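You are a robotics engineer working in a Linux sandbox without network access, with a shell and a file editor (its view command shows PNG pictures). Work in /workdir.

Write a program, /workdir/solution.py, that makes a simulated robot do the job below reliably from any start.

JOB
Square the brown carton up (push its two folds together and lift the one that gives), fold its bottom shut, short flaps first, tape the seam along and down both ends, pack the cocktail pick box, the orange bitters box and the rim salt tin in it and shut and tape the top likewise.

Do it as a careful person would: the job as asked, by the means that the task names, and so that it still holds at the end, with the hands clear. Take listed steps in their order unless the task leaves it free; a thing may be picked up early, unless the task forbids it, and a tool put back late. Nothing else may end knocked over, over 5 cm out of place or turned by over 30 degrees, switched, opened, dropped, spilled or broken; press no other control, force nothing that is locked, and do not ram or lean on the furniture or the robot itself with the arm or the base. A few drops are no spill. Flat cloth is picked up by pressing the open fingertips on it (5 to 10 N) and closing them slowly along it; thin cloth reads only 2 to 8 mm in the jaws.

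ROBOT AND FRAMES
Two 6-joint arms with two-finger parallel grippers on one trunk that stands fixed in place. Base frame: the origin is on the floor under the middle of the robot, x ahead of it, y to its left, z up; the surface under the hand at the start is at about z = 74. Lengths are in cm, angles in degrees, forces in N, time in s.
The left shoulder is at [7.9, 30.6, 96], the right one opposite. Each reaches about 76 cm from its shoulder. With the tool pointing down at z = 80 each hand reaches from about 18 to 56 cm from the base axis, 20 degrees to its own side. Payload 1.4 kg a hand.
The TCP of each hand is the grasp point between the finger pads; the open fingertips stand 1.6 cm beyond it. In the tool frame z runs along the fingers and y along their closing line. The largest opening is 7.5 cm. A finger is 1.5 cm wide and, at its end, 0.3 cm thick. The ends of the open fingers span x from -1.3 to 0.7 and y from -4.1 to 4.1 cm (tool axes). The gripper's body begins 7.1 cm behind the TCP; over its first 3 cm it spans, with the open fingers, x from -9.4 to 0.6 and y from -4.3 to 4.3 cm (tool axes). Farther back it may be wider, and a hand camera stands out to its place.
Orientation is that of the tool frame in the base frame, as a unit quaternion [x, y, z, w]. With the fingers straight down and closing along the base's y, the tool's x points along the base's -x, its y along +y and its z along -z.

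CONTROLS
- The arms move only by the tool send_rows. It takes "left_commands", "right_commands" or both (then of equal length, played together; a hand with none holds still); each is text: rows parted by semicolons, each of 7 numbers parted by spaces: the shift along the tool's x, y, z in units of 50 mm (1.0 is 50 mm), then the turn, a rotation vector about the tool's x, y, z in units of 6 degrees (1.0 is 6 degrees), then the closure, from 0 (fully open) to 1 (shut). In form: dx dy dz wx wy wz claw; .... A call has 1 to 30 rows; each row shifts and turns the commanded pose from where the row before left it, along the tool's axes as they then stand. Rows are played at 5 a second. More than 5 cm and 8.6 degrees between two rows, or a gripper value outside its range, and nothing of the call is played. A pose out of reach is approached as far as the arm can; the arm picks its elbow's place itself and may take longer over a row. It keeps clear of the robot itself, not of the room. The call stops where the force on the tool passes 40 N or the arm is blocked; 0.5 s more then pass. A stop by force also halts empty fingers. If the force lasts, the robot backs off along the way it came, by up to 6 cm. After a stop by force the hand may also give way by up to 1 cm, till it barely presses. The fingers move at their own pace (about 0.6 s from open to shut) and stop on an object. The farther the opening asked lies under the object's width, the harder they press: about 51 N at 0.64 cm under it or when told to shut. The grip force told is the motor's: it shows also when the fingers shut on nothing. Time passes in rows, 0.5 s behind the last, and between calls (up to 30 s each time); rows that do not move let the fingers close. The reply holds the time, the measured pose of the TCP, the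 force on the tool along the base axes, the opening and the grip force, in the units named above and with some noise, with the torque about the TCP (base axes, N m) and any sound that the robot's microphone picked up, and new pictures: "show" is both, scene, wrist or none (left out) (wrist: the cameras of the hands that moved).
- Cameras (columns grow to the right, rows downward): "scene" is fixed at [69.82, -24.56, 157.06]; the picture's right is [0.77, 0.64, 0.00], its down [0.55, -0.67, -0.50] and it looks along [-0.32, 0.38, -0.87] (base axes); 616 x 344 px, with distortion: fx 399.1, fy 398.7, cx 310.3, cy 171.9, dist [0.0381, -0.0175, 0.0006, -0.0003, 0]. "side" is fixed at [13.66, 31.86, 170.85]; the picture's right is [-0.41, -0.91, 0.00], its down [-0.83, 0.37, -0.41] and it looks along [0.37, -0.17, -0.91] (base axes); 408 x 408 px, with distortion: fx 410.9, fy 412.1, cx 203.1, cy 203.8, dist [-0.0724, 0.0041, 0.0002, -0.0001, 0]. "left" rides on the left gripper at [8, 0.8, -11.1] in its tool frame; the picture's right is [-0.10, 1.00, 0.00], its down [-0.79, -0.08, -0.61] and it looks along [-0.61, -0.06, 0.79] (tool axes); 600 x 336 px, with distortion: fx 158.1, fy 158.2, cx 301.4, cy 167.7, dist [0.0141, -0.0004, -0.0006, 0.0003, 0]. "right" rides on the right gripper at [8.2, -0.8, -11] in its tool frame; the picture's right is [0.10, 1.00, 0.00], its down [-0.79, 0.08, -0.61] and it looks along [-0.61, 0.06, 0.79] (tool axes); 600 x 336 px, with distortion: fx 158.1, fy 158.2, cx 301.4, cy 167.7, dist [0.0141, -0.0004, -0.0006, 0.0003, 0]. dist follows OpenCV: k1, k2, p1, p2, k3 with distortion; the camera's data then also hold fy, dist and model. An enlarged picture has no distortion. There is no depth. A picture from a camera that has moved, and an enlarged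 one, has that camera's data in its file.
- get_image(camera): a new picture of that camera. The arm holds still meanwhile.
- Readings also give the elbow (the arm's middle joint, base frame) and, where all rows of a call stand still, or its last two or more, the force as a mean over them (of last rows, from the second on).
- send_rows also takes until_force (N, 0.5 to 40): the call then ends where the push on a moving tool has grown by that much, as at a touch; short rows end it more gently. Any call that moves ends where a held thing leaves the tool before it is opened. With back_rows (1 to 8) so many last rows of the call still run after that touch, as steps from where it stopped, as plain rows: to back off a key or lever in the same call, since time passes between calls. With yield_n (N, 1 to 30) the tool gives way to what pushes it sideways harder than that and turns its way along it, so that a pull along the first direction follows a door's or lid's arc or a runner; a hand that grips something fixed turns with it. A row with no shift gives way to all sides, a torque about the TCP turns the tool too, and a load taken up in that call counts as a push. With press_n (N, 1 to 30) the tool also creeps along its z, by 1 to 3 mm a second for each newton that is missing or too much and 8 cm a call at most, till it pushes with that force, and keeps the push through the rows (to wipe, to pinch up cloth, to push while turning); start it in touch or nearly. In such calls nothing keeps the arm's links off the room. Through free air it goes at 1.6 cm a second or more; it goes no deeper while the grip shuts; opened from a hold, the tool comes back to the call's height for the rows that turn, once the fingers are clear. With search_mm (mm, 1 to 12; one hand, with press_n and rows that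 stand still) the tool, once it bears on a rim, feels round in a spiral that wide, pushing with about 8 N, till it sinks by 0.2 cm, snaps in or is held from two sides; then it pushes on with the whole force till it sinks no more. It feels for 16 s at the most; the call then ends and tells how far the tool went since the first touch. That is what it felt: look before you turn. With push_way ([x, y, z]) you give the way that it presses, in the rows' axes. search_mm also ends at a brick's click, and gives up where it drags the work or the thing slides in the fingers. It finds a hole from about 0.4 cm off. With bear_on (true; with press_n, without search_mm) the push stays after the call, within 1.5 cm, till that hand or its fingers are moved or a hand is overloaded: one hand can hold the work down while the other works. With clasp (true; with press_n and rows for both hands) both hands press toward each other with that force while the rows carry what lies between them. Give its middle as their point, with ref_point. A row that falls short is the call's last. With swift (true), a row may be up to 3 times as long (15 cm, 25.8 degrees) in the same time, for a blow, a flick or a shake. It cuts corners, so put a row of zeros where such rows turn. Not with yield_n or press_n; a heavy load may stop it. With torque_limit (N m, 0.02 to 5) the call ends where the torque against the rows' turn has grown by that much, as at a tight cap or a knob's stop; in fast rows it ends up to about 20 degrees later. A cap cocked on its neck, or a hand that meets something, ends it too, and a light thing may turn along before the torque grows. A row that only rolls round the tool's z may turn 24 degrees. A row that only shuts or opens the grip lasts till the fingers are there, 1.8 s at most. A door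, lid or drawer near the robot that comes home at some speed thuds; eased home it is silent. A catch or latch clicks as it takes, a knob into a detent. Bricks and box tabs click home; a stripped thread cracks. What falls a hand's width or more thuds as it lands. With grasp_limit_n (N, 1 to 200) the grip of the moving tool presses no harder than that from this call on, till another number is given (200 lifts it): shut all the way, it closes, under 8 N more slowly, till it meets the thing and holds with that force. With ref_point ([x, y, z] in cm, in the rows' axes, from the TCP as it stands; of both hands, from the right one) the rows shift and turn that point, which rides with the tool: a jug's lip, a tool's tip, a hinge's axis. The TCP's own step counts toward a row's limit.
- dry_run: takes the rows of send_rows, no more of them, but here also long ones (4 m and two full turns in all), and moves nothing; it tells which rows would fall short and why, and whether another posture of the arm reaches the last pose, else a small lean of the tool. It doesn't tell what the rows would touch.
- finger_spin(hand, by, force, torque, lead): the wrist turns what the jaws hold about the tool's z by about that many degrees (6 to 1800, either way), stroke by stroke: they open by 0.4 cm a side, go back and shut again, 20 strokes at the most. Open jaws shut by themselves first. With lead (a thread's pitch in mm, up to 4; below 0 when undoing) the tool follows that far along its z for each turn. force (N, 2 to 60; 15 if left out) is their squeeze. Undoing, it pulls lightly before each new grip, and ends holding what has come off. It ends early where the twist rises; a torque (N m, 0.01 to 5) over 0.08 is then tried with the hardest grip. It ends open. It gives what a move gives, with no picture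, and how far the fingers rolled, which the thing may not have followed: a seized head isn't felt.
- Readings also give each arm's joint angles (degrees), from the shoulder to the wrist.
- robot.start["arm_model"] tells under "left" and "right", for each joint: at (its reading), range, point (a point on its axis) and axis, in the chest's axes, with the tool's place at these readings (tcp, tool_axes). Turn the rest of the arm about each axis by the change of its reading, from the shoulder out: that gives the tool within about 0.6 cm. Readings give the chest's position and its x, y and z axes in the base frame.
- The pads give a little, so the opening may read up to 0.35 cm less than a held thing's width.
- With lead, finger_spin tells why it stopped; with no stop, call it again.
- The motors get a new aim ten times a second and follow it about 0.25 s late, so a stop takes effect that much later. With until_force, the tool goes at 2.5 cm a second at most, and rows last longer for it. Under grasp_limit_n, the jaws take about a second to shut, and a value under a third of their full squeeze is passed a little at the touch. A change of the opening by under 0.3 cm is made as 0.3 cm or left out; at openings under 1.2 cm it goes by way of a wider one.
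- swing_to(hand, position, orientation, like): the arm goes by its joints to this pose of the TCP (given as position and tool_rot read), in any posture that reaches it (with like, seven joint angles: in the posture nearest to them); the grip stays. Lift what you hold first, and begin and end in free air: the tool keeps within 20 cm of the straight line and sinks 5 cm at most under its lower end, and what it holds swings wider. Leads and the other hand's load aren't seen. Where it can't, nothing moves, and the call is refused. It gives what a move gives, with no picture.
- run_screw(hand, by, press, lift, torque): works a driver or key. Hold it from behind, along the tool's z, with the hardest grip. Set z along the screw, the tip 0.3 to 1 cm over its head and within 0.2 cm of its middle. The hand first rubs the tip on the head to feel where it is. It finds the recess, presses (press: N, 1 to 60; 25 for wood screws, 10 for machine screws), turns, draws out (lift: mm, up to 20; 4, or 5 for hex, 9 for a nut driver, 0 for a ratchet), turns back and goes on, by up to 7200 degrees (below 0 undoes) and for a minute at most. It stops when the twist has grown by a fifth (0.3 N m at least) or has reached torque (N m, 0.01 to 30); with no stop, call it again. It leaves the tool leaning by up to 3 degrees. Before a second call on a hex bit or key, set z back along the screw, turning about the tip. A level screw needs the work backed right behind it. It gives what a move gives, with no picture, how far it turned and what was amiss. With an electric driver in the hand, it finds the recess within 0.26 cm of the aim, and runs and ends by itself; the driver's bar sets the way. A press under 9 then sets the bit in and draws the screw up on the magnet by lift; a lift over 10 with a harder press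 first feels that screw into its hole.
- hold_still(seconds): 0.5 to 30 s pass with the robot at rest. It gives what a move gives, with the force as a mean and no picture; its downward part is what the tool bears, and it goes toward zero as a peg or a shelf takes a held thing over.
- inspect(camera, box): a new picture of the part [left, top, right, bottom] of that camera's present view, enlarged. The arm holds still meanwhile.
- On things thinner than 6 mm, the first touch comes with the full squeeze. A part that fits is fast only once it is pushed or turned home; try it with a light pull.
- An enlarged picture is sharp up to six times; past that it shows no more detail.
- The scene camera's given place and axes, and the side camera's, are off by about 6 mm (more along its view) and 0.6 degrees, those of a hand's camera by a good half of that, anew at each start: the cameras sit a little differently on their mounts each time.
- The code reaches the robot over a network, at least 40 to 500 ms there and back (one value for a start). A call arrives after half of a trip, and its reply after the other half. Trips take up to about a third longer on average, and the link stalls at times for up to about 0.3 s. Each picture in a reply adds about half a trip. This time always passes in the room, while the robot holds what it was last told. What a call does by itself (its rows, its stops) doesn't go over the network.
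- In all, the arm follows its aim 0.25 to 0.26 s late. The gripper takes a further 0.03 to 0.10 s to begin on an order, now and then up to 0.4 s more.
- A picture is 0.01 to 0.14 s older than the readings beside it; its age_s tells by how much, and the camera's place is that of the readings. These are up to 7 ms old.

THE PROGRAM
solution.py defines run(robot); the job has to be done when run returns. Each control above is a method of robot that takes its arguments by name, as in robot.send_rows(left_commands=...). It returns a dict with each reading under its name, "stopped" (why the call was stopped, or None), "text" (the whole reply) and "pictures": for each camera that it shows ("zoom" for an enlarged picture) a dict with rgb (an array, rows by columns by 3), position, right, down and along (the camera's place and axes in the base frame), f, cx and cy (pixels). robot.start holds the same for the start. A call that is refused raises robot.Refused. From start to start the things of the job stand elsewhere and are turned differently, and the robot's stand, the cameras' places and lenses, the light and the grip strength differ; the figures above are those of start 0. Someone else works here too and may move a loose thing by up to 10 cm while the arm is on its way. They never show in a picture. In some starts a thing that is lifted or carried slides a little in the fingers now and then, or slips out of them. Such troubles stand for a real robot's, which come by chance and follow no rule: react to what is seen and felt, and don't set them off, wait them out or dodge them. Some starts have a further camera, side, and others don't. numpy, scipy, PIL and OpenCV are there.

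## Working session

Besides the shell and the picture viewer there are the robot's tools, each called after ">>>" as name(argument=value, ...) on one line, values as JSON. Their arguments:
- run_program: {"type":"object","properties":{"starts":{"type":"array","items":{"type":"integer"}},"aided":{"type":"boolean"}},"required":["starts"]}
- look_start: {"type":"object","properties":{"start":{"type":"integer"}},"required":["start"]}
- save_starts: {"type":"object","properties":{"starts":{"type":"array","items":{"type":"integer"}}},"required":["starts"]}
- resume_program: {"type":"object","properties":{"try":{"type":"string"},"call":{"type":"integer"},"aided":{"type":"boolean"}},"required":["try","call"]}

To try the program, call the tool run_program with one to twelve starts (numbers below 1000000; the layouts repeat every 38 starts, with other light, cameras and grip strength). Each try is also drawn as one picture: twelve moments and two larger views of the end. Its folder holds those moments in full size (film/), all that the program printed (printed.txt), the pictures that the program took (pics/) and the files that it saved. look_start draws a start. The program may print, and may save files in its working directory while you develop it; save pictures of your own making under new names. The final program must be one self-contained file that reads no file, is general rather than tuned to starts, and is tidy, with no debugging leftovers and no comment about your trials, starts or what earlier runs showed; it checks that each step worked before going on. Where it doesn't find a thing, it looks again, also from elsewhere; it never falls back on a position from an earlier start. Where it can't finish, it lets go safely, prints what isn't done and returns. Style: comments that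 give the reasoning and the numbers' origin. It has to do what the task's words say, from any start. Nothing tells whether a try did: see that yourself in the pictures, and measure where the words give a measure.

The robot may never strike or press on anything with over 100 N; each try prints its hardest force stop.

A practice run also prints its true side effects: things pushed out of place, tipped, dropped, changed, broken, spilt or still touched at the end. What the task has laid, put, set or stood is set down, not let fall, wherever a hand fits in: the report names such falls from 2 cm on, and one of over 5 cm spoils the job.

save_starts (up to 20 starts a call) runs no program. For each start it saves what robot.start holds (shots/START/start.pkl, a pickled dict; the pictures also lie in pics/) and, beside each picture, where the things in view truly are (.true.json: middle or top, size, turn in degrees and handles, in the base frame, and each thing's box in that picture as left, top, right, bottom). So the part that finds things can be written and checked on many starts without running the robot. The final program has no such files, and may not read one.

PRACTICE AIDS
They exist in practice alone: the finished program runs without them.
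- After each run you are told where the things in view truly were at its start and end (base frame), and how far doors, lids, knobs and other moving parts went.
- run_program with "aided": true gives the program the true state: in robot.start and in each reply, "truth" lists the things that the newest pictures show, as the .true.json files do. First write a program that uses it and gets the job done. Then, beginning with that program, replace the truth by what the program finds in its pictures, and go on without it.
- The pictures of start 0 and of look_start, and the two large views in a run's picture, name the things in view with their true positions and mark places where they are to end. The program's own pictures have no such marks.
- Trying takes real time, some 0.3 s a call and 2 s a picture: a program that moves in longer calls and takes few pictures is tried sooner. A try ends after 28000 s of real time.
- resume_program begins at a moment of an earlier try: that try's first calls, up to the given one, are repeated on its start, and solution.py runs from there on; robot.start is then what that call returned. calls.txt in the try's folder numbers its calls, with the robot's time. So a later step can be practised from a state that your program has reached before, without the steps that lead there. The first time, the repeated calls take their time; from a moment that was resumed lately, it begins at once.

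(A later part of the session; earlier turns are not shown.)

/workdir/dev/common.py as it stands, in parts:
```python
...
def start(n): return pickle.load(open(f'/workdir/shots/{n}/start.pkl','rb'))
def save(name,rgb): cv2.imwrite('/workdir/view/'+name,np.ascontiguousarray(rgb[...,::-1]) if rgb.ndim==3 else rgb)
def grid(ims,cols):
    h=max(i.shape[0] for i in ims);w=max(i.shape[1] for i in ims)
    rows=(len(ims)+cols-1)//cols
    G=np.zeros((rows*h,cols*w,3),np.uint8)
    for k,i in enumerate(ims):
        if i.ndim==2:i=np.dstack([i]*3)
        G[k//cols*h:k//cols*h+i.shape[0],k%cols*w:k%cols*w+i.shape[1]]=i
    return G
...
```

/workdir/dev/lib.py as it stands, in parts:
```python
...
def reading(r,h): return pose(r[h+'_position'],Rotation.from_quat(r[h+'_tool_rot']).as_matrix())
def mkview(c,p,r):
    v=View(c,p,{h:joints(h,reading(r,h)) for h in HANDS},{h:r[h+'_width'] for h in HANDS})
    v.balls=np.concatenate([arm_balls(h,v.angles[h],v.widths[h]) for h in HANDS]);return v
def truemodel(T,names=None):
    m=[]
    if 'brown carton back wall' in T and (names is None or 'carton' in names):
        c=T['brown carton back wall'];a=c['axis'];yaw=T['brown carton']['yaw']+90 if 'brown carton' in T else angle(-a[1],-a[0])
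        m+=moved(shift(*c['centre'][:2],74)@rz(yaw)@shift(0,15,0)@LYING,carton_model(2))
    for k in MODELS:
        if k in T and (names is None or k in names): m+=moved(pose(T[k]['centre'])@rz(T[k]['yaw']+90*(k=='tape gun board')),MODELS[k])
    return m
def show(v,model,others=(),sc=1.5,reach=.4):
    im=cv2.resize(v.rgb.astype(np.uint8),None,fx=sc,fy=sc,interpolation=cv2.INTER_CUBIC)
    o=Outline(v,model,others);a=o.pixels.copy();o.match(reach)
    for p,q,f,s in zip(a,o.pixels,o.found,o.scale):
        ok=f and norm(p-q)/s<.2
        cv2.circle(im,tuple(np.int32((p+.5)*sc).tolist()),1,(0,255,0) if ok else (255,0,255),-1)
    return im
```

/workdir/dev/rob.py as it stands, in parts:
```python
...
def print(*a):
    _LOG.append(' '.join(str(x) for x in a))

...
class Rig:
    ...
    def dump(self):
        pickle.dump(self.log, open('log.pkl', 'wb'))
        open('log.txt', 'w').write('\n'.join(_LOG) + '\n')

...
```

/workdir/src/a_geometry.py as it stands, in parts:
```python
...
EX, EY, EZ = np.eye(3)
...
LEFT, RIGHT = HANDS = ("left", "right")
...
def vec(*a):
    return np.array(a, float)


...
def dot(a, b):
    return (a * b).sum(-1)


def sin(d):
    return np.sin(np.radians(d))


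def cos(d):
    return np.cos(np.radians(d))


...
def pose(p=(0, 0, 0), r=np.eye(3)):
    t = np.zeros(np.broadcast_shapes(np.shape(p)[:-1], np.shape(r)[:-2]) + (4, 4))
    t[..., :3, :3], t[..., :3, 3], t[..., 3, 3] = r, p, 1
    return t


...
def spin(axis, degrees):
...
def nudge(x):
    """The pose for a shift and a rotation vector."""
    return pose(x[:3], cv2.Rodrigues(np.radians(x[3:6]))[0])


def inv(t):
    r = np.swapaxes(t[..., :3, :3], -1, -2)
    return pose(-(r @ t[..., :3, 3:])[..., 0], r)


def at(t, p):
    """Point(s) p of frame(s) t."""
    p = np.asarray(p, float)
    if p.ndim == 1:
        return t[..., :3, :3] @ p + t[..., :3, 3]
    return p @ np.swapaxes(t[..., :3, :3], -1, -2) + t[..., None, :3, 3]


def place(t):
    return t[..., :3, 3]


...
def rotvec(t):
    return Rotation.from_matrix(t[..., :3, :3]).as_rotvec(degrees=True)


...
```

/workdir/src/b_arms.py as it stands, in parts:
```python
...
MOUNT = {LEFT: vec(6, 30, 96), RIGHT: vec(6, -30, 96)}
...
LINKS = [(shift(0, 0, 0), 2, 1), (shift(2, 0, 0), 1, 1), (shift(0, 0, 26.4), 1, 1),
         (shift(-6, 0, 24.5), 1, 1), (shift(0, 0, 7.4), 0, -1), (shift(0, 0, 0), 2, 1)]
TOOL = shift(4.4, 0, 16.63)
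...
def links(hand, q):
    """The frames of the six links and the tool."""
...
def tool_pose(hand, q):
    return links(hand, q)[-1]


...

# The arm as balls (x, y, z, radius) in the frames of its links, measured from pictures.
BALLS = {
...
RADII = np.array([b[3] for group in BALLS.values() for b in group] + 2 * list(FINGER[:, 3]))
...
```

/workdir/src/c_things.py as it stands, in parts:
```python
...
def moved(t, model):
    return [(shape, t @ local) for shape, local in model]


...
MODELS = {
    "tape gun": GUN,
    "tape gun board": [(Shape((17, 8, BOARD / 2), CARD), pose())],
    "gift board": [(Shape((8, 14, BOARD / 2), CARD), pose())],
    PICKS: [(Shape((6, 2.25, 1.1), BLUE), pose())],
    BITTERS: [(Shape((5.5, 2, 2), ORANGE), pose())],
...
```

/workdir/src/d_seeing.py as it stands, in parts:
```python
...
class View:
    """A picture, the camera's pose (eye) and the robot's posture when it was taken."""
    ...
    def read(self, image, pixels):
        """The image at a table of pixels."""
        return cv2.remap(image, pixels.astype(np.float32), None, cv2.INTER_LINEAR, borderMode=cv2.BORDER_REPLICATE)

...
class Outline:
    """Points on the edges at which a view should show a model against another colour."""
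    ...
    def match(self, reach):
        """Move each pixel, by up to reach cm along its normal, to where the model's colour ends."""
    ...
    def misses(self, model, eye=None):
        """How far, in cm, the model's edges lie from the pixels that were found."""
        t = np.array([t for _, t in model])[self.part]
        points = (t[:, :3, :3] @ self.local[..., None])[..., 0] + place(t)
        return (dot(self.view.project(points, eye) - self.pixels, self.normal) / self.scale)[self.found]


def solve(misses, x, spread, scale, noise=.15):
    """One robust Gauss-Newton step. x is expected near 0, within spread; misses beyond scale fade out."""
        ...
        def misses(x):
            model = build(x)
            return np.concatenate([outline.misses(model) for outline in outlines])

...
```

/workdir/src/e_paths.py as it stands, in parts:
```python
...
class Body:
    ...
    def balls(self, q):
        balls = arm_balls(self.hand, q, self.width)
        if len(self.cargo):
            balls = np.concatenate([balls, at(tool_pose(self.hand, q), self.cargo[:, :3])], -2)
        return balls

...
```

```bash
cd /workdir/dev; python3 - <<'E'
s=open('lib.py').read()
s=s.replace("    m=[]\n    if 'brown carton back","    m=[];T=dict(T)\n    if 'red tape gun' in T: T['tape gun']=T['red tape gun']\n    if 'brown carton back")
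open('lib.py','w').write(s)
E
cat > cal3.py <<'E'
from lib import *
import sys,time
n=sys.argv[1]
out,T=pickle.load(open(f'/workdir/runs/036_start{n}/views.pkl','rb'))
names=['carton']+list(MODELS);base=[truemodel(T,[k]) for k in names]
cen=[np.mean([place(t) for _,t in m],0) for m in base]
def scene(y): return sum([moved(pose(c)@nudge(vec(a[0],a[1],0,0,0,a[2]))@pose(-c),m) for m,c,a in zip(base,cen,y.reshape(-1,3))],[])
y=np.zeros(3*len(names));V=[]
guess={'0':dict(left=(0,3,-4.6),right=(2,3,-7)),'8':dict(left=(-2,0,3.5),right=(0,0,6))}[n]
for c,r in out:
    v=mkview(c,r['pictures'][c],r);v.r=r;v.b0=v.balls.copy()
    if c in HANDS: R=reading(r,c);v.eye=R@nudge(vec(0,0,0,*guess[c]))@inv(R)@v.told
    V.append(v)
def fixballs(v):
    if v.camera in HANDS:
        k=slice(0,len(RADII)) if v.camera==LEFT else slice(len(RADII),None)
        v.balls[k]=at(v.eye@inv(v.told),v.b0[k])
for it in range(3):
    M=scene(y)
    for v in V:
        for reach in ((3,2,1.2,.6,.4) if it==0 else (.5,.3)):
            fixballs(v);o=Outline(v,M).match(reach)
            x=solve(lambda x:o.misses(M,v.eye@nudge(x)),np.zeros(6),[1,1,1,3,3,3],reach/2);v.eye=v.eye@nudge(x)
        v.o=o;e=o.misses(M);v.q=(np.abs(e)<.2).sum()/len(o.part);v.n=len(e);v.sd=np.median(np.abs(e))*1.48
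    y=solve(lambda y:(lambda M:np.concatenate([v.o.misses(M) for v in V]))(scene(y)),y,[.05,.05,.3]*len(names),.15,1)
    print(y)
for v in V:
    E=v.eye@inv(v.told)
    if v.camera in HANDS:
        R=reading(v.r,v.camera);tcp=place(R)
        if len(sys.argv)>2: print(v.camera[0],np.int32(v.angles[v.camera]),'tool',(rotvec(E)@R[:3,:3]).round(1),'tcp',(at(E,tcp)-tcp).round(1),'%.2f'%v.q,v.n,'%.2f'%v.sd)
pickle.dump(([dict(c=v.camera,eye=v.eye,told=v.told,r={k:w for k,w in v.r.items() if k!='pictures'},q=v.q,n=v.n) for v in V],y),open(f'/tmp/cal{n}.pkl','wb'))
M=scene(y);S={}
for v in V:
    o=Outline(v,M).match(.5);e=o.misses(M)
    for p,l,m in zip(o.part[o.found],o.local[o.found],e):
        sh=M[p][0];S.setdefault((p,tuple(np.where(np.abs(l)>sh.half-1e-6,np.sign(l),0).astype(int).tolist()[2*sh.round:])),[]).append(m)
print('; '.join(f'{k[0]}{k[1]} {np.median(e):.2f} n{len(e)}'.replace(', ',',') for k,e in sorted(S.items()) if len(e)>25 and abs(np.median(e))>.06))
save('p.png',grid([show(V[i],M) for i in (0,5,9,30)],2))
E
python3 cal3.py 8 > /tmp/o8 & time python3 cal3.py 0 v; wait; cat /tmp/o8
```

```text
Traceback (most recent call last):
  File "/workdir/dev/cal3.py", line 11, in <module>
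    v=mkview(c,r['pictures'][c],r);v.r=r;v.b0=v.balls.copy()
  File "/workdir/dev/lib.py", line 7, in mkview
    v=View(c,p,{h:joints(h,reading(r,h)) for h in HANDS},{h:r[h+'_width'] for h in HANDS})
                           ~~~~~~~^^^^^
  File "/workdir/dev/lib.py", line 5, in reading
    def reading(r,h): return pose(r[h+'_position'],Rotation.from_quat(r[h+'_tool_rot']).as_matrix())
                                  ~^^^^^^^^^^^^^^^
KeyError: 'left_position'
Traceback (most recent call last):
  File "/workdir/dev/cal3.py", line 11, in <module>
    v=mkview(c,r['pictures'][c],r);v.r=r;v.b0=v.balls.copy()
  File "/workdir/dev/lib.py", line 7, in mkview
    v=View(c,p,{h:joints(h,reading(r,h)) for h in HANDS},{h:r[h+'_width'] for h in HANDS})
                           ~~~~~~~^^^^^
  File "/workdir/dev/lib.py", line 5, in reading
    def reading(r,h): return pose(r[h+'_position'],Rotation.from_quat(r[h+'_tool_rot']).as_matrix())
                                  ~^^^^^^^^^^^^^^^
KeyError: 'left_position'

real	0m0.714s
user	0m0.532s
sys	0m0.105s
```

```bash
cd /workdir/dev; python3 - <<'E'
s=open('cal3.py').read()
s=s.replace("for c,r in out:\n","""s0=start(int(n));cam={h:inv(reading(s0,h))@mkview(h,s0['pictures'][h],s0).told for h in HANDS}
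park={LEFT:vec(0,-30,60,40,0,0),RIGHT:vec(-60,-30,60,40,0,0)}
for c,r in out:
    for h in HANDS:
        t=tool_pose(h,park[h]) if h!=c else View(c,r['pictures'][c],0,0).told@inv(cam[h])
        r[h+'_position'],r[h+'_tool_rot'],r[h+'_width']=place(t),Rotation.from_matrix(t[:3,:3]).as_quat(),7.5
""")
open('cal3.py','w').write(s)
E
python3 cal3.py 8 > /tmp/o8 & time python3 cal3.py 0 v; wait; cat /tmp/o8
```

```text
[-0.    0.01 -0.09  0.02  0.   -0.04  0.   -0.04 -0.09 -0.    0.02  0.02 -0.    0.01 -0.01  0.    0.   -0.01 -0.   -0.   -0.  ]
[-0.    0.01 -0.11  0.02  0.   -0.07 -0.   -0.04 -0.1  -0.    0.02  0.02 -0.    0.01 -0.01  0.    0.   -0.01 -0.   -0.   -0.  ]
[-0.01  0.01 -0.13  0.02  0.   -0.08 -0.   -0.05 -0.11 -0.    0.02  0.01 -0.    0.01 -0.01  0.    0.   -0.01 -0.   -0.   -0.  ]
l [ -7 -33 120  60 -35  -5] tool [-0.3  1.6 -5.7] tcp [-0.9  0.5 -0.4] 0.70 501 0.14
l [ 32   8 117  80 -42 -12] tool [ 0.8  1.5 -5.8] tcp [ 0.2 -0.1  1.9] 0.65 402 0.14
l [ -6  41  84  79 -15 -44] tool [-1.   2.1 -5. ] tcp [0.8 0.3 1.3] 0.83 162 0.04
l [ 15  33  95  50 -68 -76] tool [-1.2  1.3 -7.9] tcp [1.3 1.3 0.4] 0.69 362 0.11
l [  35    0  142   47  -63 -109] tool [-2.1  0.9 -6.8] tcp [0.7 0.9 0.3] 0.73 537 0.10
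l [  15  -62  155   32  -51 -108] tool [-1.4  0.3 -6.7] tcp [ 0.3  1.1 -0.3] 0.71 429 0.11
l [ -42  -24  123   28    6 -111] tool [-2.6 -2.1 -2.9] tcp [-0.4  0.7 -1.1] 0.90 244 0.07
l [-49  19  90  37  13 -79] tool [-3.6  0.4 -3.1] tcp [ 0.1  1.5 -0.4] 0.73 393 0.07
l [-66  26  56  75  33 -98] tool [-5.7 -3.9 -0.2] tcp [ -3.6 -15.4  -1.5] 0.15 131 0.16
l [-48 -12  96  80  24 -19] tool [-1.1  2.4 -2.5] tcp [-0.8  1.1 -0. ] 0.72 536 0.13
l [-58 -21 136  27  35  47] tool [ 1.5  2.5 -1.7] tcp [-0.5  1.4 -0.8] 0.71 313 0.14
l [-52   1 142 -22  16  82] tool [ 3.7 -0.6 -3.1] tcp [ 0.7  3.  -1.3] 0.75 270 0.11
l [-38 -57 167  -5  -2  75] tool [ 4.   0.6 -4.6] tcp [ 0.6  2.2 -1.5] 0.68 269 0.14
l [  0 -64 154  25 -39 110] tool [ 1.5 -0.6 -6.1] tcp [-0.4  1.  -1.3] 0.63 333 0.21
l [-38 -36 127  74  15 104] tool [ 2.5 -0.4 -3.6] tcp [-0.7  1.4 -0.3] 0.77 467 0.12
l [-113  -25  135   77   44   72] tool [-1.6 -1.6 -4.3] tcp [1.5 4.7 4.1] 0.35 344 0.19
l [-107  -57  158   28   63   55] tool [ 1.9  0.2 -0. ] tcp [0.5 2.2 0.4] 0.62 313 0.16
l [-77  28 113  13  69  24] tool [-0.2  2.2  0.2] tcp [ 0.1  1.2 -0.7] 0.72 179 0.10
l [-81  21  91  49  37  90] tool [ -8.3 -10.5  -8.5] tcp [ 3.8 12.3  6.8] 0.14 110 0.24
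l [-60  46  50  80  11  98] tool [ 3.5 -0.7 -3.6] tcp [0.6 2.1 0.3] 0.78 348 0.06
l [-18  25  89  42 -40  91] tool [ 2.7 -1.  -7.2] tcp [ 0.1  2.3 -0.6] 0.68 291 0.14
l [ -4  22 128  -1 -71 -35] tool [-1.1  0.  -7.2] tcp [0.1 0.5 0.8] 0.60 290 0.18
l [   0   -6  166  -46  -41 -106] tool [-2.3 -0.8 -6.3] tcp [ 0.2  0.6 -0.4] 0.95 204 0.08
l [ -57  -68  162   15   22 -103] tool [-4.  -0.7 -2.4] tcp [-0.4 -0.6 -0.5] 0.50 127 0.04
r [ 42 -19 114  37  -9 -39] tool [-3.7  3.3 -7.2] tcp [ 0.8 -0.5 -0.7] 0.89 270 0.10
r [ 68 -26 146   1 -32 -81] tool [-4.5  0.4 -9.8] tcp [ 0.7  0.  -1.2] 0.72 371 0.14
r [ 80  15 129 -12 -67 -49] tool [ -1.3   1.2 -11.8] tcp [ 1.4  0.3 -0.8] 0.75 260 0.07
r [  82   13   92   36  -28 -106] tool [ -3.3 -15.2   1. ] tcp [ 9.3  5.5 17. ] 0.10 96 0.20
r [ 100  -29  142   80  -58 -104] tool [ -2.9  -4.5 -10.7] tcp [3.6 9.4 1.2] 0.24 109 0.11
r [ 22   0 103  55  36 -92] tool [-4.8 -0.4 -3.9] tcp [ 0.9 -0.1  0.1] 0.75 341 0.10
r [ 37   3 128  -8  20 -89] tool [-5.2 -0.5 -5. ] tcp [ 0.8 -0.3 -1.4] 0.74 331 0.16
r [  27  -20  165  -41   38 -103] tool [-5.9 -1.3 -3.6] tcp [ 0.5  0.4 -0.4] 0.54 386 0.22
r [ 15 -50 151   9  48 -96] tool [-4.  -0.9 -3.5] tcp [ 0.7  0.2 -1. ] 0.76 385 0.14
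r [31 28 87 42 51 10] tool [ 0.  2. -3.] tcp [ 0.9 -2.4 -0.7] 0.77 317 0.12
r [50  9 79 75 10 23] tool [ 1.8  3.4 -5.7] tcp [ 0.7 -1.3 -0.7] 0.75 423 0.11
r [39 50 35 79 32 38] tool [ 2.1  2.6 -3.7] tcp [ 0.2 -1.7 -0.7] 0.74 324 0.09
r [ 50  43  60  81 -19 108] tool [ 2.5 -1.  -7.6] tcp [ 0.1 -2.1 -0.1] 0.74 252 0.15
r [ 80   7  90  82 -55  51] tool [  2.2   1.6 -10.1] tcp [ 1.1 -1.  -0.1] 0.75 435 0.11
r [ 52  17 112  17  -4  48] tool [ 3.   2.7 -7.2] tcp [ 0.8 -1.8 -1.2] 0.79 431 0.13
r [ 65 -26 131  17 -15 108] tool [ 3.8 -1.8 -8.4] tcp [ 0.6 -1.1 -2.8] 0.76 375 0.11
r [ 35 -23 124  59   9 108] tool [ 3.2 -1.8 -5.9] tcp [-0.4 -1.  -1.1] 0.78 327 0.10
r [  6  21 110  81  51 110] tool [ 2.8 -0.1 -2.6] tcp [ 1.1 -0.5  0.3] 0.92 177 0.06
r [-10  -5 144   6  61 104] tool [ 1.3 -0.4 -3.1] tcp [ 0.2 -0.  -1. ] 0.72 361 0.10
r [ -5 -53 154  37  45  85] tool [ 0.8 -0.1 -4.7] tcp [-0.3  0.1 -2.5] 0.75 319 0.14
r [ 30 -61 165  -2  12  91] tool [ 3.7 -0.  -6.1] tcp [ 0.8 -0.6 -2.8] 0.88 292 0.11
r [ 38 -12 166 -39  14 105] tool [ 3.8 -1.6 -5.7] tcp [ 0.7 -0.9 -2.4] 0.75 252 0.08
r [ 74  -9 149 -28 -42 103] tool [  2.9  -1.1 -10.8] tcp [ 1.  -0.7 -2.8] 0.80 237 0.06
r [ 80  52  32  82 -39 -59] tool [-3.5  2.3 -9.5] tcp [ 0.9 -0.5 -1.1] 0.86 333 0.07
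1(-1,-1,0) -0.08 n130; 2(1,1,0) -0.16 n129; 3(1,-1,0) -0.07 n53; 4(-1,1,0) 0.26 n31; 4(1,1,0) 0.06 n45; 7(-1,-1,0) 0.07 n260; 8(-1,0,-1) 0.24 n27; 8(-1,1,0) 0.11 n55; 9(-1,-1,0) 0.09 n87; 10(-1,1,0) 0.12 n261; 10(1,1,0) 0.08 n90; 12(-1,-1,0) 0.26 n66; 12(-1,0,-1) 0.26 n56; 12(0,-1,1) 0.20 n367; 12(0,1,-1) 0.16 n393; 12(1,0,1) 0.27 n62; 12(1,1,0) 0.23 n72; 13(-1,) 0.21 n514; 13(0,) 0.12 n243; 13(1,) 0.09 n421; 14(1,) -0.08 n230; 17(-1,0,-1) 0.07 n423; 17(0,1,-1) 0.12 n1117; 17(0,1,1) 0.07 n79; 18(0,1,-1) 0.28 n404; 18(1,0,-1) 0.10 n741; 19(-1,1,0) 0.16 n39; 19(0,-1,1) 0.07 n243; 19(0,1,-1) 0.08 n200; 20(-1,1,0) 0.10 n95; 20(0,-1,-1) 0.17 n74; 20(0,1,-1) 0.21 n279; 20(1,-1,0) 0.06 n84; 20(1,0,-1) 0.25 n122; 20(1,1,0) 0.13 n40; 21(-1,) 0.26 n169; 21(0,) 0.28 n104; 21(1,) 0.17 n146
[ 0.    0.   -0.11  0.01  0.01 -0.03 -0.01 -0.03 -0.06  0.01  0.01  0.06 -0.01  0.    0.01 -0.01  0.    0.01 -0.   -0.   -0.  ]
[ 0.    0.   -0.16  0.01  0.01 -0.03 -0.01 -0.04 -0.06  0.01  0.01  0.06 -0.01  0.01  0.01 -0.01  0.    0.01 -0.   -0.   -0.  ]
[ 0.01  0.01 -0.19  0.01  0.01 -0.03 -0.02 -0.04 -0.05  0.01  0.01  0.06 -0.01  0.01  0.01 -0.01  0.    0.01 -0.   -0.   -0.  ]
0(-1,1,0) -0.08 n130; 0(1,1,0) -0.08 n62; 3(1,-1,0) -0.15 n98; 4(-1,0,1) 0.08 n412; 4(-1,1,0) 0.08 n110; 6(-1,1,0) 0.22 n128; 8(-1,0,-1) 0.07 n54; 8(-1,1,0) 0.18 n87; 8(1,1,0) 0.09 n80; 11(1,-1,0) 0.07 n36; 12(-1,0,1) 0.21 n26; 12(-1,1,0) 0.16 n38; 12(0,-1,1) 0.13 n219; 12(0,1,-1) 0.08 n278; 12(1,0,1) 0.39 n33; 12(1,1,0) 0.38 n50; 13(-1,) 0.17 n435; 13(0,) 0.19 n179; 13(1,) 0.19 n301; 17(0,-1,1) 0.13 n128; 17(0,1,-1) 0.13 n927; 17(1,1,0) 0.19 n31; 18(-1,0,-1) 0.22 n686; 18(-1,0,1) 0.07 n37; 18(0,1,1) 0.09 n195; 19(-1,1,0) 0.07 n43; 19(0,-1,-1) 0.19 n221; 19(0,-1,1) 0.13 n61; 19(0,1,-1) 0.07 n57; 19(1,-1,0) 0.33 n36; 19(1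,0,1) 0.10 n84; 20(-1,0,-1) 0.06 n78; 20(0,-1,-1) 0.58 n238; 20(0,-1,1) 0.07 n39; 20(1,-1,0) 0.24 n72; 20(1,0,1) 0.26 n73; 21(-1,) 0.37 n195; 21(0,) 0.35 n151; 21(1,) 0.22 n216
real	0m13.226s
user	0m23.038s
sys	0m1.215s
```

```bash
cd /workdir/dev; sed -i "s|^M=scene(y);S={}|pickle.dump(([(v.camera,v.eye,v.told,v.angles,v.q) for v in V],y),open(f'/tmp/cal{n}.pkl','wb'))\nM=scene(y);S={}|" cal3.py; cat > cal4.py <<'E'
import sys
src=open('cal3.py').read();exec(src[:src.index('for v in V:\n    E=')].replace('print(y)','pass'))
M=scene(y)
def gravity(h,q):
    fr=links(h,q);pts=[at(fr[1],(0,0,13)),at(fr[2],(-6,0,12)),at(fr[3],(-3,0,5)),at(fr[5],(0,0,6))];ms=[1.3,1,.8,.9];own=[1,2,3,5]
    return np.array([sum(m*9.8*dot(np.cross(p-place(fr[j]),-EZ),LINKS[j][2]*fr[j][:3,LINKS[j][1]])/100 for p,m,o in zip(pts,ms,own) if o>=j) for j in range(6)])
groups=dict(off=[2,2,2,4,4,6],cam=[.3]*3+[.4]*3,sag=[1e-4,.2,.2,1,1,1e-4],lash=[1e-4,.5,.5,1,1,1],lens=[1,1,1,1],tool=[.5,.5,.5,2,2,1e-4],base=[.5]*3+[1,1,1e-4],gain=[1]*6)
keys=list(groups);cut=np.cumsum([len(groups[k]) for k in keys])[:-1]
for h in HANDS:
    W=[v for v in V if v.camera==h and v.q>.55]
    for v in W: v.g=gravity(h,v.angles[h]);v.l0=(v.focus.copy(),v.centre.copy(),list(v.lens));v.free=v.eye
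    def eye(v,x):
        p=dict(zip(keys,np.split(x,cut)))
        v.focus=v.l0[0]*(1+p['lens'][0]/100);v.centre=v.l0[1]+p['lens'][1:3];v.lens=[v.l0[2][0]+p['lens'][3]/100]+v.l0[2][1:]
        B=pose(MOUNT[h])@nudge(p['base'])@pose(-MOUNT[h])
        return B@tool_pose(h,v.angles[h]*(1+p['gain']/100)+p['off']+p['sag']*v.g+p['lash']*np.tanh(v.g/.1))@nudge(p['tool'])@cam[h]@nudge(p['cam'])
    print(h,len(W),'free sd %.3f'%(1.48*np.median(np.abs(np.concatenate([v.o.misses(M) for v in W])))))
    for use in ('off cam','off cam lens','off cam sag','off cam sag lash','off cam sag lash lens','off cam sag lash lens tool','off cam sag lash lens base','off cam sag lash lens gain'):
        sp=np.concatenate([groups[k] if k in use else [1e-5]*len(groups[k]) for k in keys]);x=0*sp
        f=lambda x:np.concatenate([v.o.misses(M,eye(v,x)) for v in W])
        for sc in (3,1,.3,.2): x=solve(f,x,sp,sc,.5)
        D=np.array([[*(at(eye(v,x),place(inv(cam[h])))-at(v.free,place(inv(cam[h])))),*rotvec(inv(v.free)@eye(v,x))] for v in W])
        print('  %.3f'%(1.48*np.median(np.abs(f(x)))),D.std(0).round(2),*[f'{k}{p.round(2)}' for k,p in zip(keys,np.split(x,cut)) if k in use and (len(use)<23 or k==use[-4:])])
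E
python3 cal4.py 8 > /tmp/o8 & python3 cal4.py 0; wait; cat /tmp/o8
```

```text
left 20 free sd 0.115
  0.402 [0.37 0.56 0.41 0.78 0.64 0.58] off[ 1.51  1.12 -1.45  3.89 -0.86 -3.22] cam[-0.28  0.05 -0.36  0.25  0.28  0.33]
  0.393 [0.47 0.56 0.44 0.79 0.66 0.6 ] off[ 1.57  0.97 -1.14  3.68 -0.87 -2.91] cam[-0.4  -0.15 -0.02  0.32 -0.03  0.16] lens[-0.44 -1.64 -1.06 -1.1 ]
  0.351 [0.34 0.51 0.45 0.67 0.63 0.49] off[ 1.21  0.98 -1.36  3.18 -0.5  -3.2 ] cam[-0.27  0.12 -0.55  0.11  0.17  0.24] sag[ 0.    0.04  0.06  0.15 -1.56  0.  ]
  0.331 [0.37 0.49 0.42 0.68 0.72 0.52] off[ 1.3   0.49 -1.31  3.13 -0.54 -3.19] cam[-0.26  0.08 -0.42  0.12  0.17  0.24] sag[ 0.    0.06  0.11  0.57 -0.71  0.  ] lash[ 0.    0.09 -0.08 -0.44 -0.27  0.  ]
  0.324 [0.51 0.57 0.45 0.69 0.73 0.52] off[ 1.27  0.68 -1.31  2.92 -0.49 -3.02] cam[-0.29  0.01  0.04 -0.08  0.03  0.15] sag[ 0.    0.04  0.14  0.4  -0.8   0.  ] lash[ 0.    0.13 -0.08 -0.36 -0.34  0.  ] lens[-1.05 -0.63 -0.03 -0.88]
  0.324 [0.52 0.57 0.45 0.69 0.73 0.52] tool[-0.01 -0.23  0.02 -0.16 -0.1  -0.  ]
  0.183 [0.38 0.47 0.43 0.56 0.38 0.53] base[ 1.11  0.37 -0.18 -0.18 -1.75  0.  ]
  0.289 [0.52 0.57 0.38 0.69 0.57 0.46] gain[ 0.25  0.18 -0.43 -1.99 -0.56 -0.16]
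right 21 free sd 0.106
  0.427 [0.41 0.44 0.6  0.52 0.66 0.46] off[-1.04  1.94 -1.37  3.99  0.08 -6.95] cam[-0.02 -0.05  0.5  -0.34  0.33  0.22]
  0.408 [0.4  0.44 0.61 0.56 0.65 0.45] off[-1.02  1.97 -1.35  3.95 -0.01 -7.  ] cam[-0.15 -0.17  0.42  0.07  0.26  0.23] lens[ 0.34 -0.66 -1.9   0.13]
  0.335 [0.28 0.42 0.58 0.49 0.87 0.39] off[-1.1   2.61 -3.35  4.15  0.11 -7.3 ] cam[-0.14 -0.06  0.41 -0.18  0.28  0.24] sag[ 0.   -0.01  0.15  0.62 -0.47  0.  ]
  0.318 [0.34 0.41 0.54 0.53 0.87 0.36] off[-1.11  1.83 -2.49  3.53  0.14 -7.45] cam[-0.26  0.01  0.56 -0.16  0.32  0.33] sag[ 0.   -0.02  0.14  0.43 -1.56  0.  ] lash[ 0.    0.28 -0.16  0.53  0.43  0.  ]
  0.311 [0.34 0.41 0.56 0.53 0.87 0.36] off[-1.11  1.93 -2.5   3.5   0.13 -7.5 ] cam[-0.31 -0.04  0.54  0.13  0.33  0.36] sag[ 0.   -0.02  0.15  0.4  -1.57  0.  ] lash[ 0.    0.27 -0.16  0.52  0.42  0.  ] lens[ 0.31 -0.1  -1.12 -0.14]
  0.313 [0.4  0.44 0.57 0.53 0.88 0.36] tool[-0.29 -0.18  0.46 -0.51  0.24 -0.  ]
  0.172 [0.29 0.37 0.29 0.29 0.64 0.28] base[ 1.44  0.41 -0.51 -0.18 -1.12 -0.  ]
  0.274 [0.38 0.43 0.64 0.55 1.02 0.39] gain[-1.13 -1.4  -1.61 -1.81  0.33  0.3 ]
left 24 free sd 0.086
  0.318 [0.35 0.28 0.41 0.67 0.61 0.74] off[-0.41  1.02 -0.75  1.75  2.22  3.06] cam[ 0.61  0.09  0.3   0.44 -0.24 -0.46]
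  0.303 [0.4  0.28 0.45 0.67 0.58 0.73] off[-0.4   0.87 -0.48  1.56  2.21  3.12] cam[ 0.77 -0.    0.55  0.55 -0.21 -0.51] lens[-0.97  0.82 -0.82  0.08]
  0.248 [0.31 0.24 0.39 0.71 0.63 0.64] off[-0.44  0.65 -0.66  1.62  2.17  2.94] cam[ 0.49 -0.1   0.51  0.48 -0.18 -0.36] sag[ 0.   -0.01 -0.03  0.67  0.34  0.  ]
  0.242 [0.31 0.23 0.39 0.72 0.63 0.65] off[-0.44  0.55 -0.64  1.73  2.18  2.93] cam[ 0.5  -0.12  0.53  0.45 -0.18 -0.37] sag[ 0.   -0.01 -0.02  0.73 -0.25  0.  ] lash[ 0.    0.03 -0.04 -0.17  0.17  0.  ]
  0.230 [0.32 0.23 0.4  0.69 0.62 0.63] off[-0.48  0.44 -0.51  1.59  2.25  2.85] cam[ 0.48 -0.2   0.62  0.57 -0.13 -0.31] sag[ 0.   -0.   -0.02  0.79 -0.33  0.  ] lash[ 0.    0.03 -0.03 -0.17  0.17  0.  ] lens[-0.76  0.27 -0.82  0.51]
  0.230 [0.35 0.24 0.42 0.68 0.61 0.63] tool[-0.19  0.33  0.62  0.31  0.62 -0.  ]
  0.164 [0.31 0.23 0.3  0.52 0.44 0.36] base[ 0.55 -0.42 -0.44 -0.32 -1.73 -0.  ]
  0.208 [0.3  0.27 0.41 0.76 0.8  0.63] gain[-0.79 -1.29  0.08 -0.76  0.49  0.12]
right 23 free sd 0.095
  0.289 [0.46 0.4  0.46 0.76 0.97 0.78] off[-0.88  0.47 -0.16  0.95  0.39  5.03] cam[ 0.08 -0.23 -0.25 -0.26  0.12  0.09]
  0.281 [0.42 0.42 0.49 0.76 0.97 0.78] off[-0.87  0.51 -0.25  1.    0.38  5.15] cam[-0.02 -0.23 -0.31 -0.16 -0.02  0.03] lens[ 0.2  -0.96 -0.26 -0.  ]
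  0.274 [0.48 0.39 0.46 0.75 0.88 0.76] off[-0.82  0.06 -0.16  0.74  0.34  5.04] cam[ 0.11 -0.24 -0.13 -0.22  0.12  0.08] sag[0.   0.01 0.03 0.28 0.04 0.  ]
  0.263 [0.47 0.4  0.46 0.74 0.88 0.76] off[-0.83 -0.35 -0.33  0.87  0.35  5.07] cam[ 0.08 -0.19 -0.12 -0.15  0.14  0.1 ] sag[ 0.    0.02  0.04  0.38 -0.51  0.  ] lash[ 0.    0.44 -0.02 -0.12  0.22  0.  ]
  0.242 [0.4  0.41 0.5  0.74 0.86 0.75] off[-0.77 -0.24 -0.66  0.91  0.29  5.22] cam[-0.03 -0.22 -0.24  0.08 -0.03  0.03] sag[ 0.    0.01  0.08  0.41 -0.6   0.  ] lash[ 0.    0.42 -0.04 -0.12  0.28  0.  ] lens[ 0.65 -1.2  -0.81 -0.17]
  0.242 [0.39 0.42 0.5  0.74 0.86 0.75] tool[ 0.28 -0.05 -0.06  0.01  0.07  0.  ]
  0.171 [0.4  0.35 0.31 0.47 0.44 0.69] base[ 0.03 -0.26 -0.64 -0.07 -1.73 -0.  ]
  0.232 [0.41 0.41 0.5  0.71 0.84 0.74] gain[0.15 0.58 0.06 0.35 0.53 0.07]
```

```bash
cd /workdir/dev; python3 - <<'E'
s=open('cal4.py').read()
s=s.replace("base=[.5]*3+[1,1,1e-4],gain=[1]*6)","base=[2]*3+[3,3,1e-4],gain=[1]*6,hyst=[.5]*6,link=[.5]*24,wave=[.5]*12)")
s=s.replace("v.free=v.eye","v.free=v.eye;v.dir=np.sign(v.angles[h]-V[V.index(v)-1].angles[h])")
s=s.replace("+p['off']+","+p['off']+p['hyst']*v.dir+p['wave'][:6]*sin(v.angles[h])+p['wave'][6:]*cos(v.angles[h])+")
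s=s.replace("return B@tool_pose(h,","return B@tp(p['link'],h,")
s=s.replace("groups=dict(","""def tp(L,h,q):
    t=pose(MOUNT[h])
    for i,(step,axis,sign) in enumerate(LINKS):
        t=t@step
        if 1<=i<=4: t=t@nudge(L[6*i-6:6*i])
        t=t@spin(axis,sign*q[i])
    return t@TOOL
groups=dict(""")
a=s.index("for use in (");b=s.index("\n",a)
s=s[:a]+"for use in ['off cam base','off cam base sag']+['off cam base sag '+k for k in ('lash','lens','gain','hyst','link','wave')]:"+s[b:]
s=s.replace("len(use)<23","len(use)<17").replace("x=0*sp\n","act=sp>1e-3;x=0*sp\n").replace("for sc in (3,1,.3,.2): x=solve(f,x,sp,sc,.5)","for sc in (3,1,.3,.2): x[act]=solve(lambda z:f(np.eye(len(x))[:,act]@z),x[act],sp[act],sc,.5)")
open('cal4.py','w').write(s)
E
export OMP_NUM_THREADS=1 OPENBLAS_NUM_THREADS=1; python3 cal4.py 8 > /tmp/o8 & python3 cal4.py 0; wait; cat /tmp/o8
```

```text
left 20 free sd 0.115
  0.228 [0.33 0.45 0.42 0.63 0.43 0.5 ] off[ 0.31  0.93  0.41  3.03 -0.85 -4.08] cam[-0.19  0.31 -0.85 -0.21  0.13  0.16] base[ 1.26  0.42 -0.29 -0.02 -1.17  0.  ]
  0.193 [0.33 0.46 0.42 0.61 0.34 0.51] off[ 0.32  0.31  0.96  2.81 -0.88 -4.01] cam[-0.12  0.25 -0.55 -0.05  0.04  0.07] sag[ 0.    0.05 -0.04  0.62  1.42  0.  ] base[ 1.27  0.47 -0.25 -0.3  -1.59  0.  ]
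  0.189 [0.32 0.44 0.4  0.57 0.36 0.52] lash[0.   0.21 0.05 0.08 0.21 0.  ]
  0.189 [0.37 0.47 0.45 0.6  0.35 0.54] lens[-0.26 -0.66  0.26 -0.14]
  0.196 [0.34 0.48 0.39 0.61 0.33 0.53] gain[ 0.33  0.87 -0.13 -0.45 -0.61 -0.11]
  0.180 [0.34 0.5  0.4  0.59 0.36 0.52] hyst[-0.16  0.07  0.05  0.   -0.07  0.09]
  0.183 [0.34 0.49 0.39 0.64 0.31 0.54] link[ 0.15 -0.07 -0.01 -0.14  0.02  0.03 -0.06 -0.07  0.07 -0.08  0.05  0.09 -0.05 -0.07  0.32  0.08  0.04 -0.   -0.08 -0.07 -0.08  0.01  0.05  0.38]
  0.174 [0.34 0.48 0.38 0.6  0.36 0.51] wave[-0.16  0.04  0.25 -0.38 -0.42 -0.03  0.42  0.58  0.08 -0.2   0.02 -0.05]
right 21 free sd 0.106
  0.185 [0.3  0.37 0.31 0.29 0.56 0.33] off[-0.32  0.73  0.1   4.2   0.64 -6.31] cam[-0.1   0.49 -0.22 -0.37  0.3   0.24] base[ 1.56  0.39 -0.63 -0.45 -1.13  0.  ]
  0.176 [0.33 0.38 0.29 0.28 0.61 0.31] off[-0.39  0.22 -0.05  4.12  0.62 -6.42] cam[-0.1   0.43 -0.09 -0.31  0.29  0.23] sag[0.   0.03 0.04 0.3  0.55 0.  ] base[ 1.5   0.45 -0.61 -0.34 -1.14  0.  ]
  0.171 [0.33 0.38 0.29 0.28 0.63 0.29] lash[ 0.    0.05 -0.01  0.09  0.17  0.  ]
  0.176 [0.29 0.37 0.29 0.29 0.61 0.3 ] lens[ 0.22 -0.41 -0.19  0.07]
  0.169 [0.3  0.36 0.29 0.32 0.61 0.28] gain[-0.44  0.24 -0.39 -0.45 -0.52 -0.05]
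  0.152 [0.34 0.37 0.29 0.29 0.62 0.32] hyst[-0.16 -0.05 -0.04 -0.03 -0.07 -0.02]
  0.170 [0.36 0.35 0.29 0.28 0.62 0.36] link[-0.08  0.01 -0.05 -0.04  0.01 -0.05  0.04  0.01 -0.19 -0.05 -0.01  0.07 -0.15  0.01 -0.03 -0.25  0.06  0.04 -0.04  0.01 -0.21 -0.01  0.07 -0.14]
  0.167 [0.29 0.37 0.3  0.33 0.61 0.28] wave[-0.24 -0.04 -0.12 -0.16 -0.44 -0.05  0.2   0.29  0.18  0.01  0.2  -0.07]
left 24 free sd 0.086
  0.197 [0.32 0.3  0.27 0.53 0.48 0.47] off[-0.7   1.03 -0.1   2.1   1.94  2.42] cam[ 0.55  0.24 -0.03  0.19 -0.16 -0.37] base[ 0.58 -0.27 -0.87 -0.07 -1.59  0.  ]
  0.172 [0.31 0.22 0.3  0.5  0.42 0.36] off[-0.66  0.41  0.45  1.53  1.96  2.42] cam[ 0.49  0.11  0.28  0.29 -0.14 -0.34] sag[ 0.    0.04 -0.    0.57  1.25  0.  ] base[ 0.49 -0.36 -0.66 -0.29 -1.82  0.  ]
  0.165 [0.31 0.23 0.3  0.52 0.43 0.35] lash[0.   0.03 0.04 0.29 0.14 0.  ]
  0.172 [0.31 0.22 0.3  0.5  0.42 0.36] lens[-0.29  0.04 -0.66  0.21]
  0.172 [0.3  0.22 0.29 0.5  0.42 0.34] gain[-0.2  -0.18  0.21  0.04 -0.12 -0.09]
  0.149 [0.31 0.2  0.28 0.49 0.45 0.36] hyst[-0.17 -0.06 -0.02 -0.02 -0.07 -0.01]
  0.151 [0.31 0.2  0.3  0.52 0.45 0.41] link[ 0.13 -0.03 -0.04  0.22  0.03 -0.02 -0.   -0.03  0.05 -0.04  0.03 -0.27  0.07 -0.03 -0.23  0.18  0.02  0.02  0.15 -0.03 -0.01 -0.03  0.01 -0.16]
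  0.158 [0.31 0.24 0.3  0.51 0.44 0.35] wave[ 0.28  0.03 -0.11  0.28 -0.31 -0.08 -0.53  0.24 -0.37  0.19 -0.09  0.03]
right 23 free sd 0.095
  0.206 [0.39 0.36 0.29 0.51 0.51 0.74] off[-0.48  0.57  0.11  0.89  0.63  5.69] cam[ 0.08 -0.24 -0.31 -0.35  0.09  0.07] base[-0.14 -0.12 -0.77 -0.52 -1.68  0.  ]
  0.181 [0.41 0.34 0.29 0.47 0.41 0.71] off[-0.35  0.21  0.24  0.57  0.58  5.71] cam[ 0.08 -0.29 -0.1  -0.28  0.12  0.09] sag[0.   0.03 0.03 0.39 0.6  0.  ] base[-0.08 -0.29 -0.64 -0.3  -1.76  0.  ]
  0.175 [0.41 0.34 0.29 0.47 0.43 0.72] lash[ 0.    0.34  0.01 -0.04  0.28  0.  ]
  0.181 [0.4  0.35 0.3  0.46 0.41 0.72] lens[-0.11 -0.64  0.33 -0.03]
  0.177 [0.42 0.34 0.29 0.47 0.43 0.68] gain[ 0.46  0.5   0.09 -0.04 -0.32 -0.12]
  0.144 [0.38 0.32 0.29 0.46 0.43 0.66] hyst[-0.2  -0.05 -0.03 -0.04 -0.05 -0.01]
  0.179 [0.43 0.36 0.3  0.46 0.43 0.75] link[ 0.3  -0.01 -0.04  0.05  0.01 -0.01 -0.   -0.01 -0.02  0.09  0.02 -0.07 -0.02 -0.01  0.13  0.09  0.01  0.02  0.12 -0.01 -0.19 -0.01 -0.01 -0.04]
  0.171 [0.41 0.34 0.29 0.42 0.48 0.65] wave[ 0.    0.02 -0.09  0.08 -0.43 -0.07 -0.04  0.57 -0.12 -0.08  0.29 -0.31]
```

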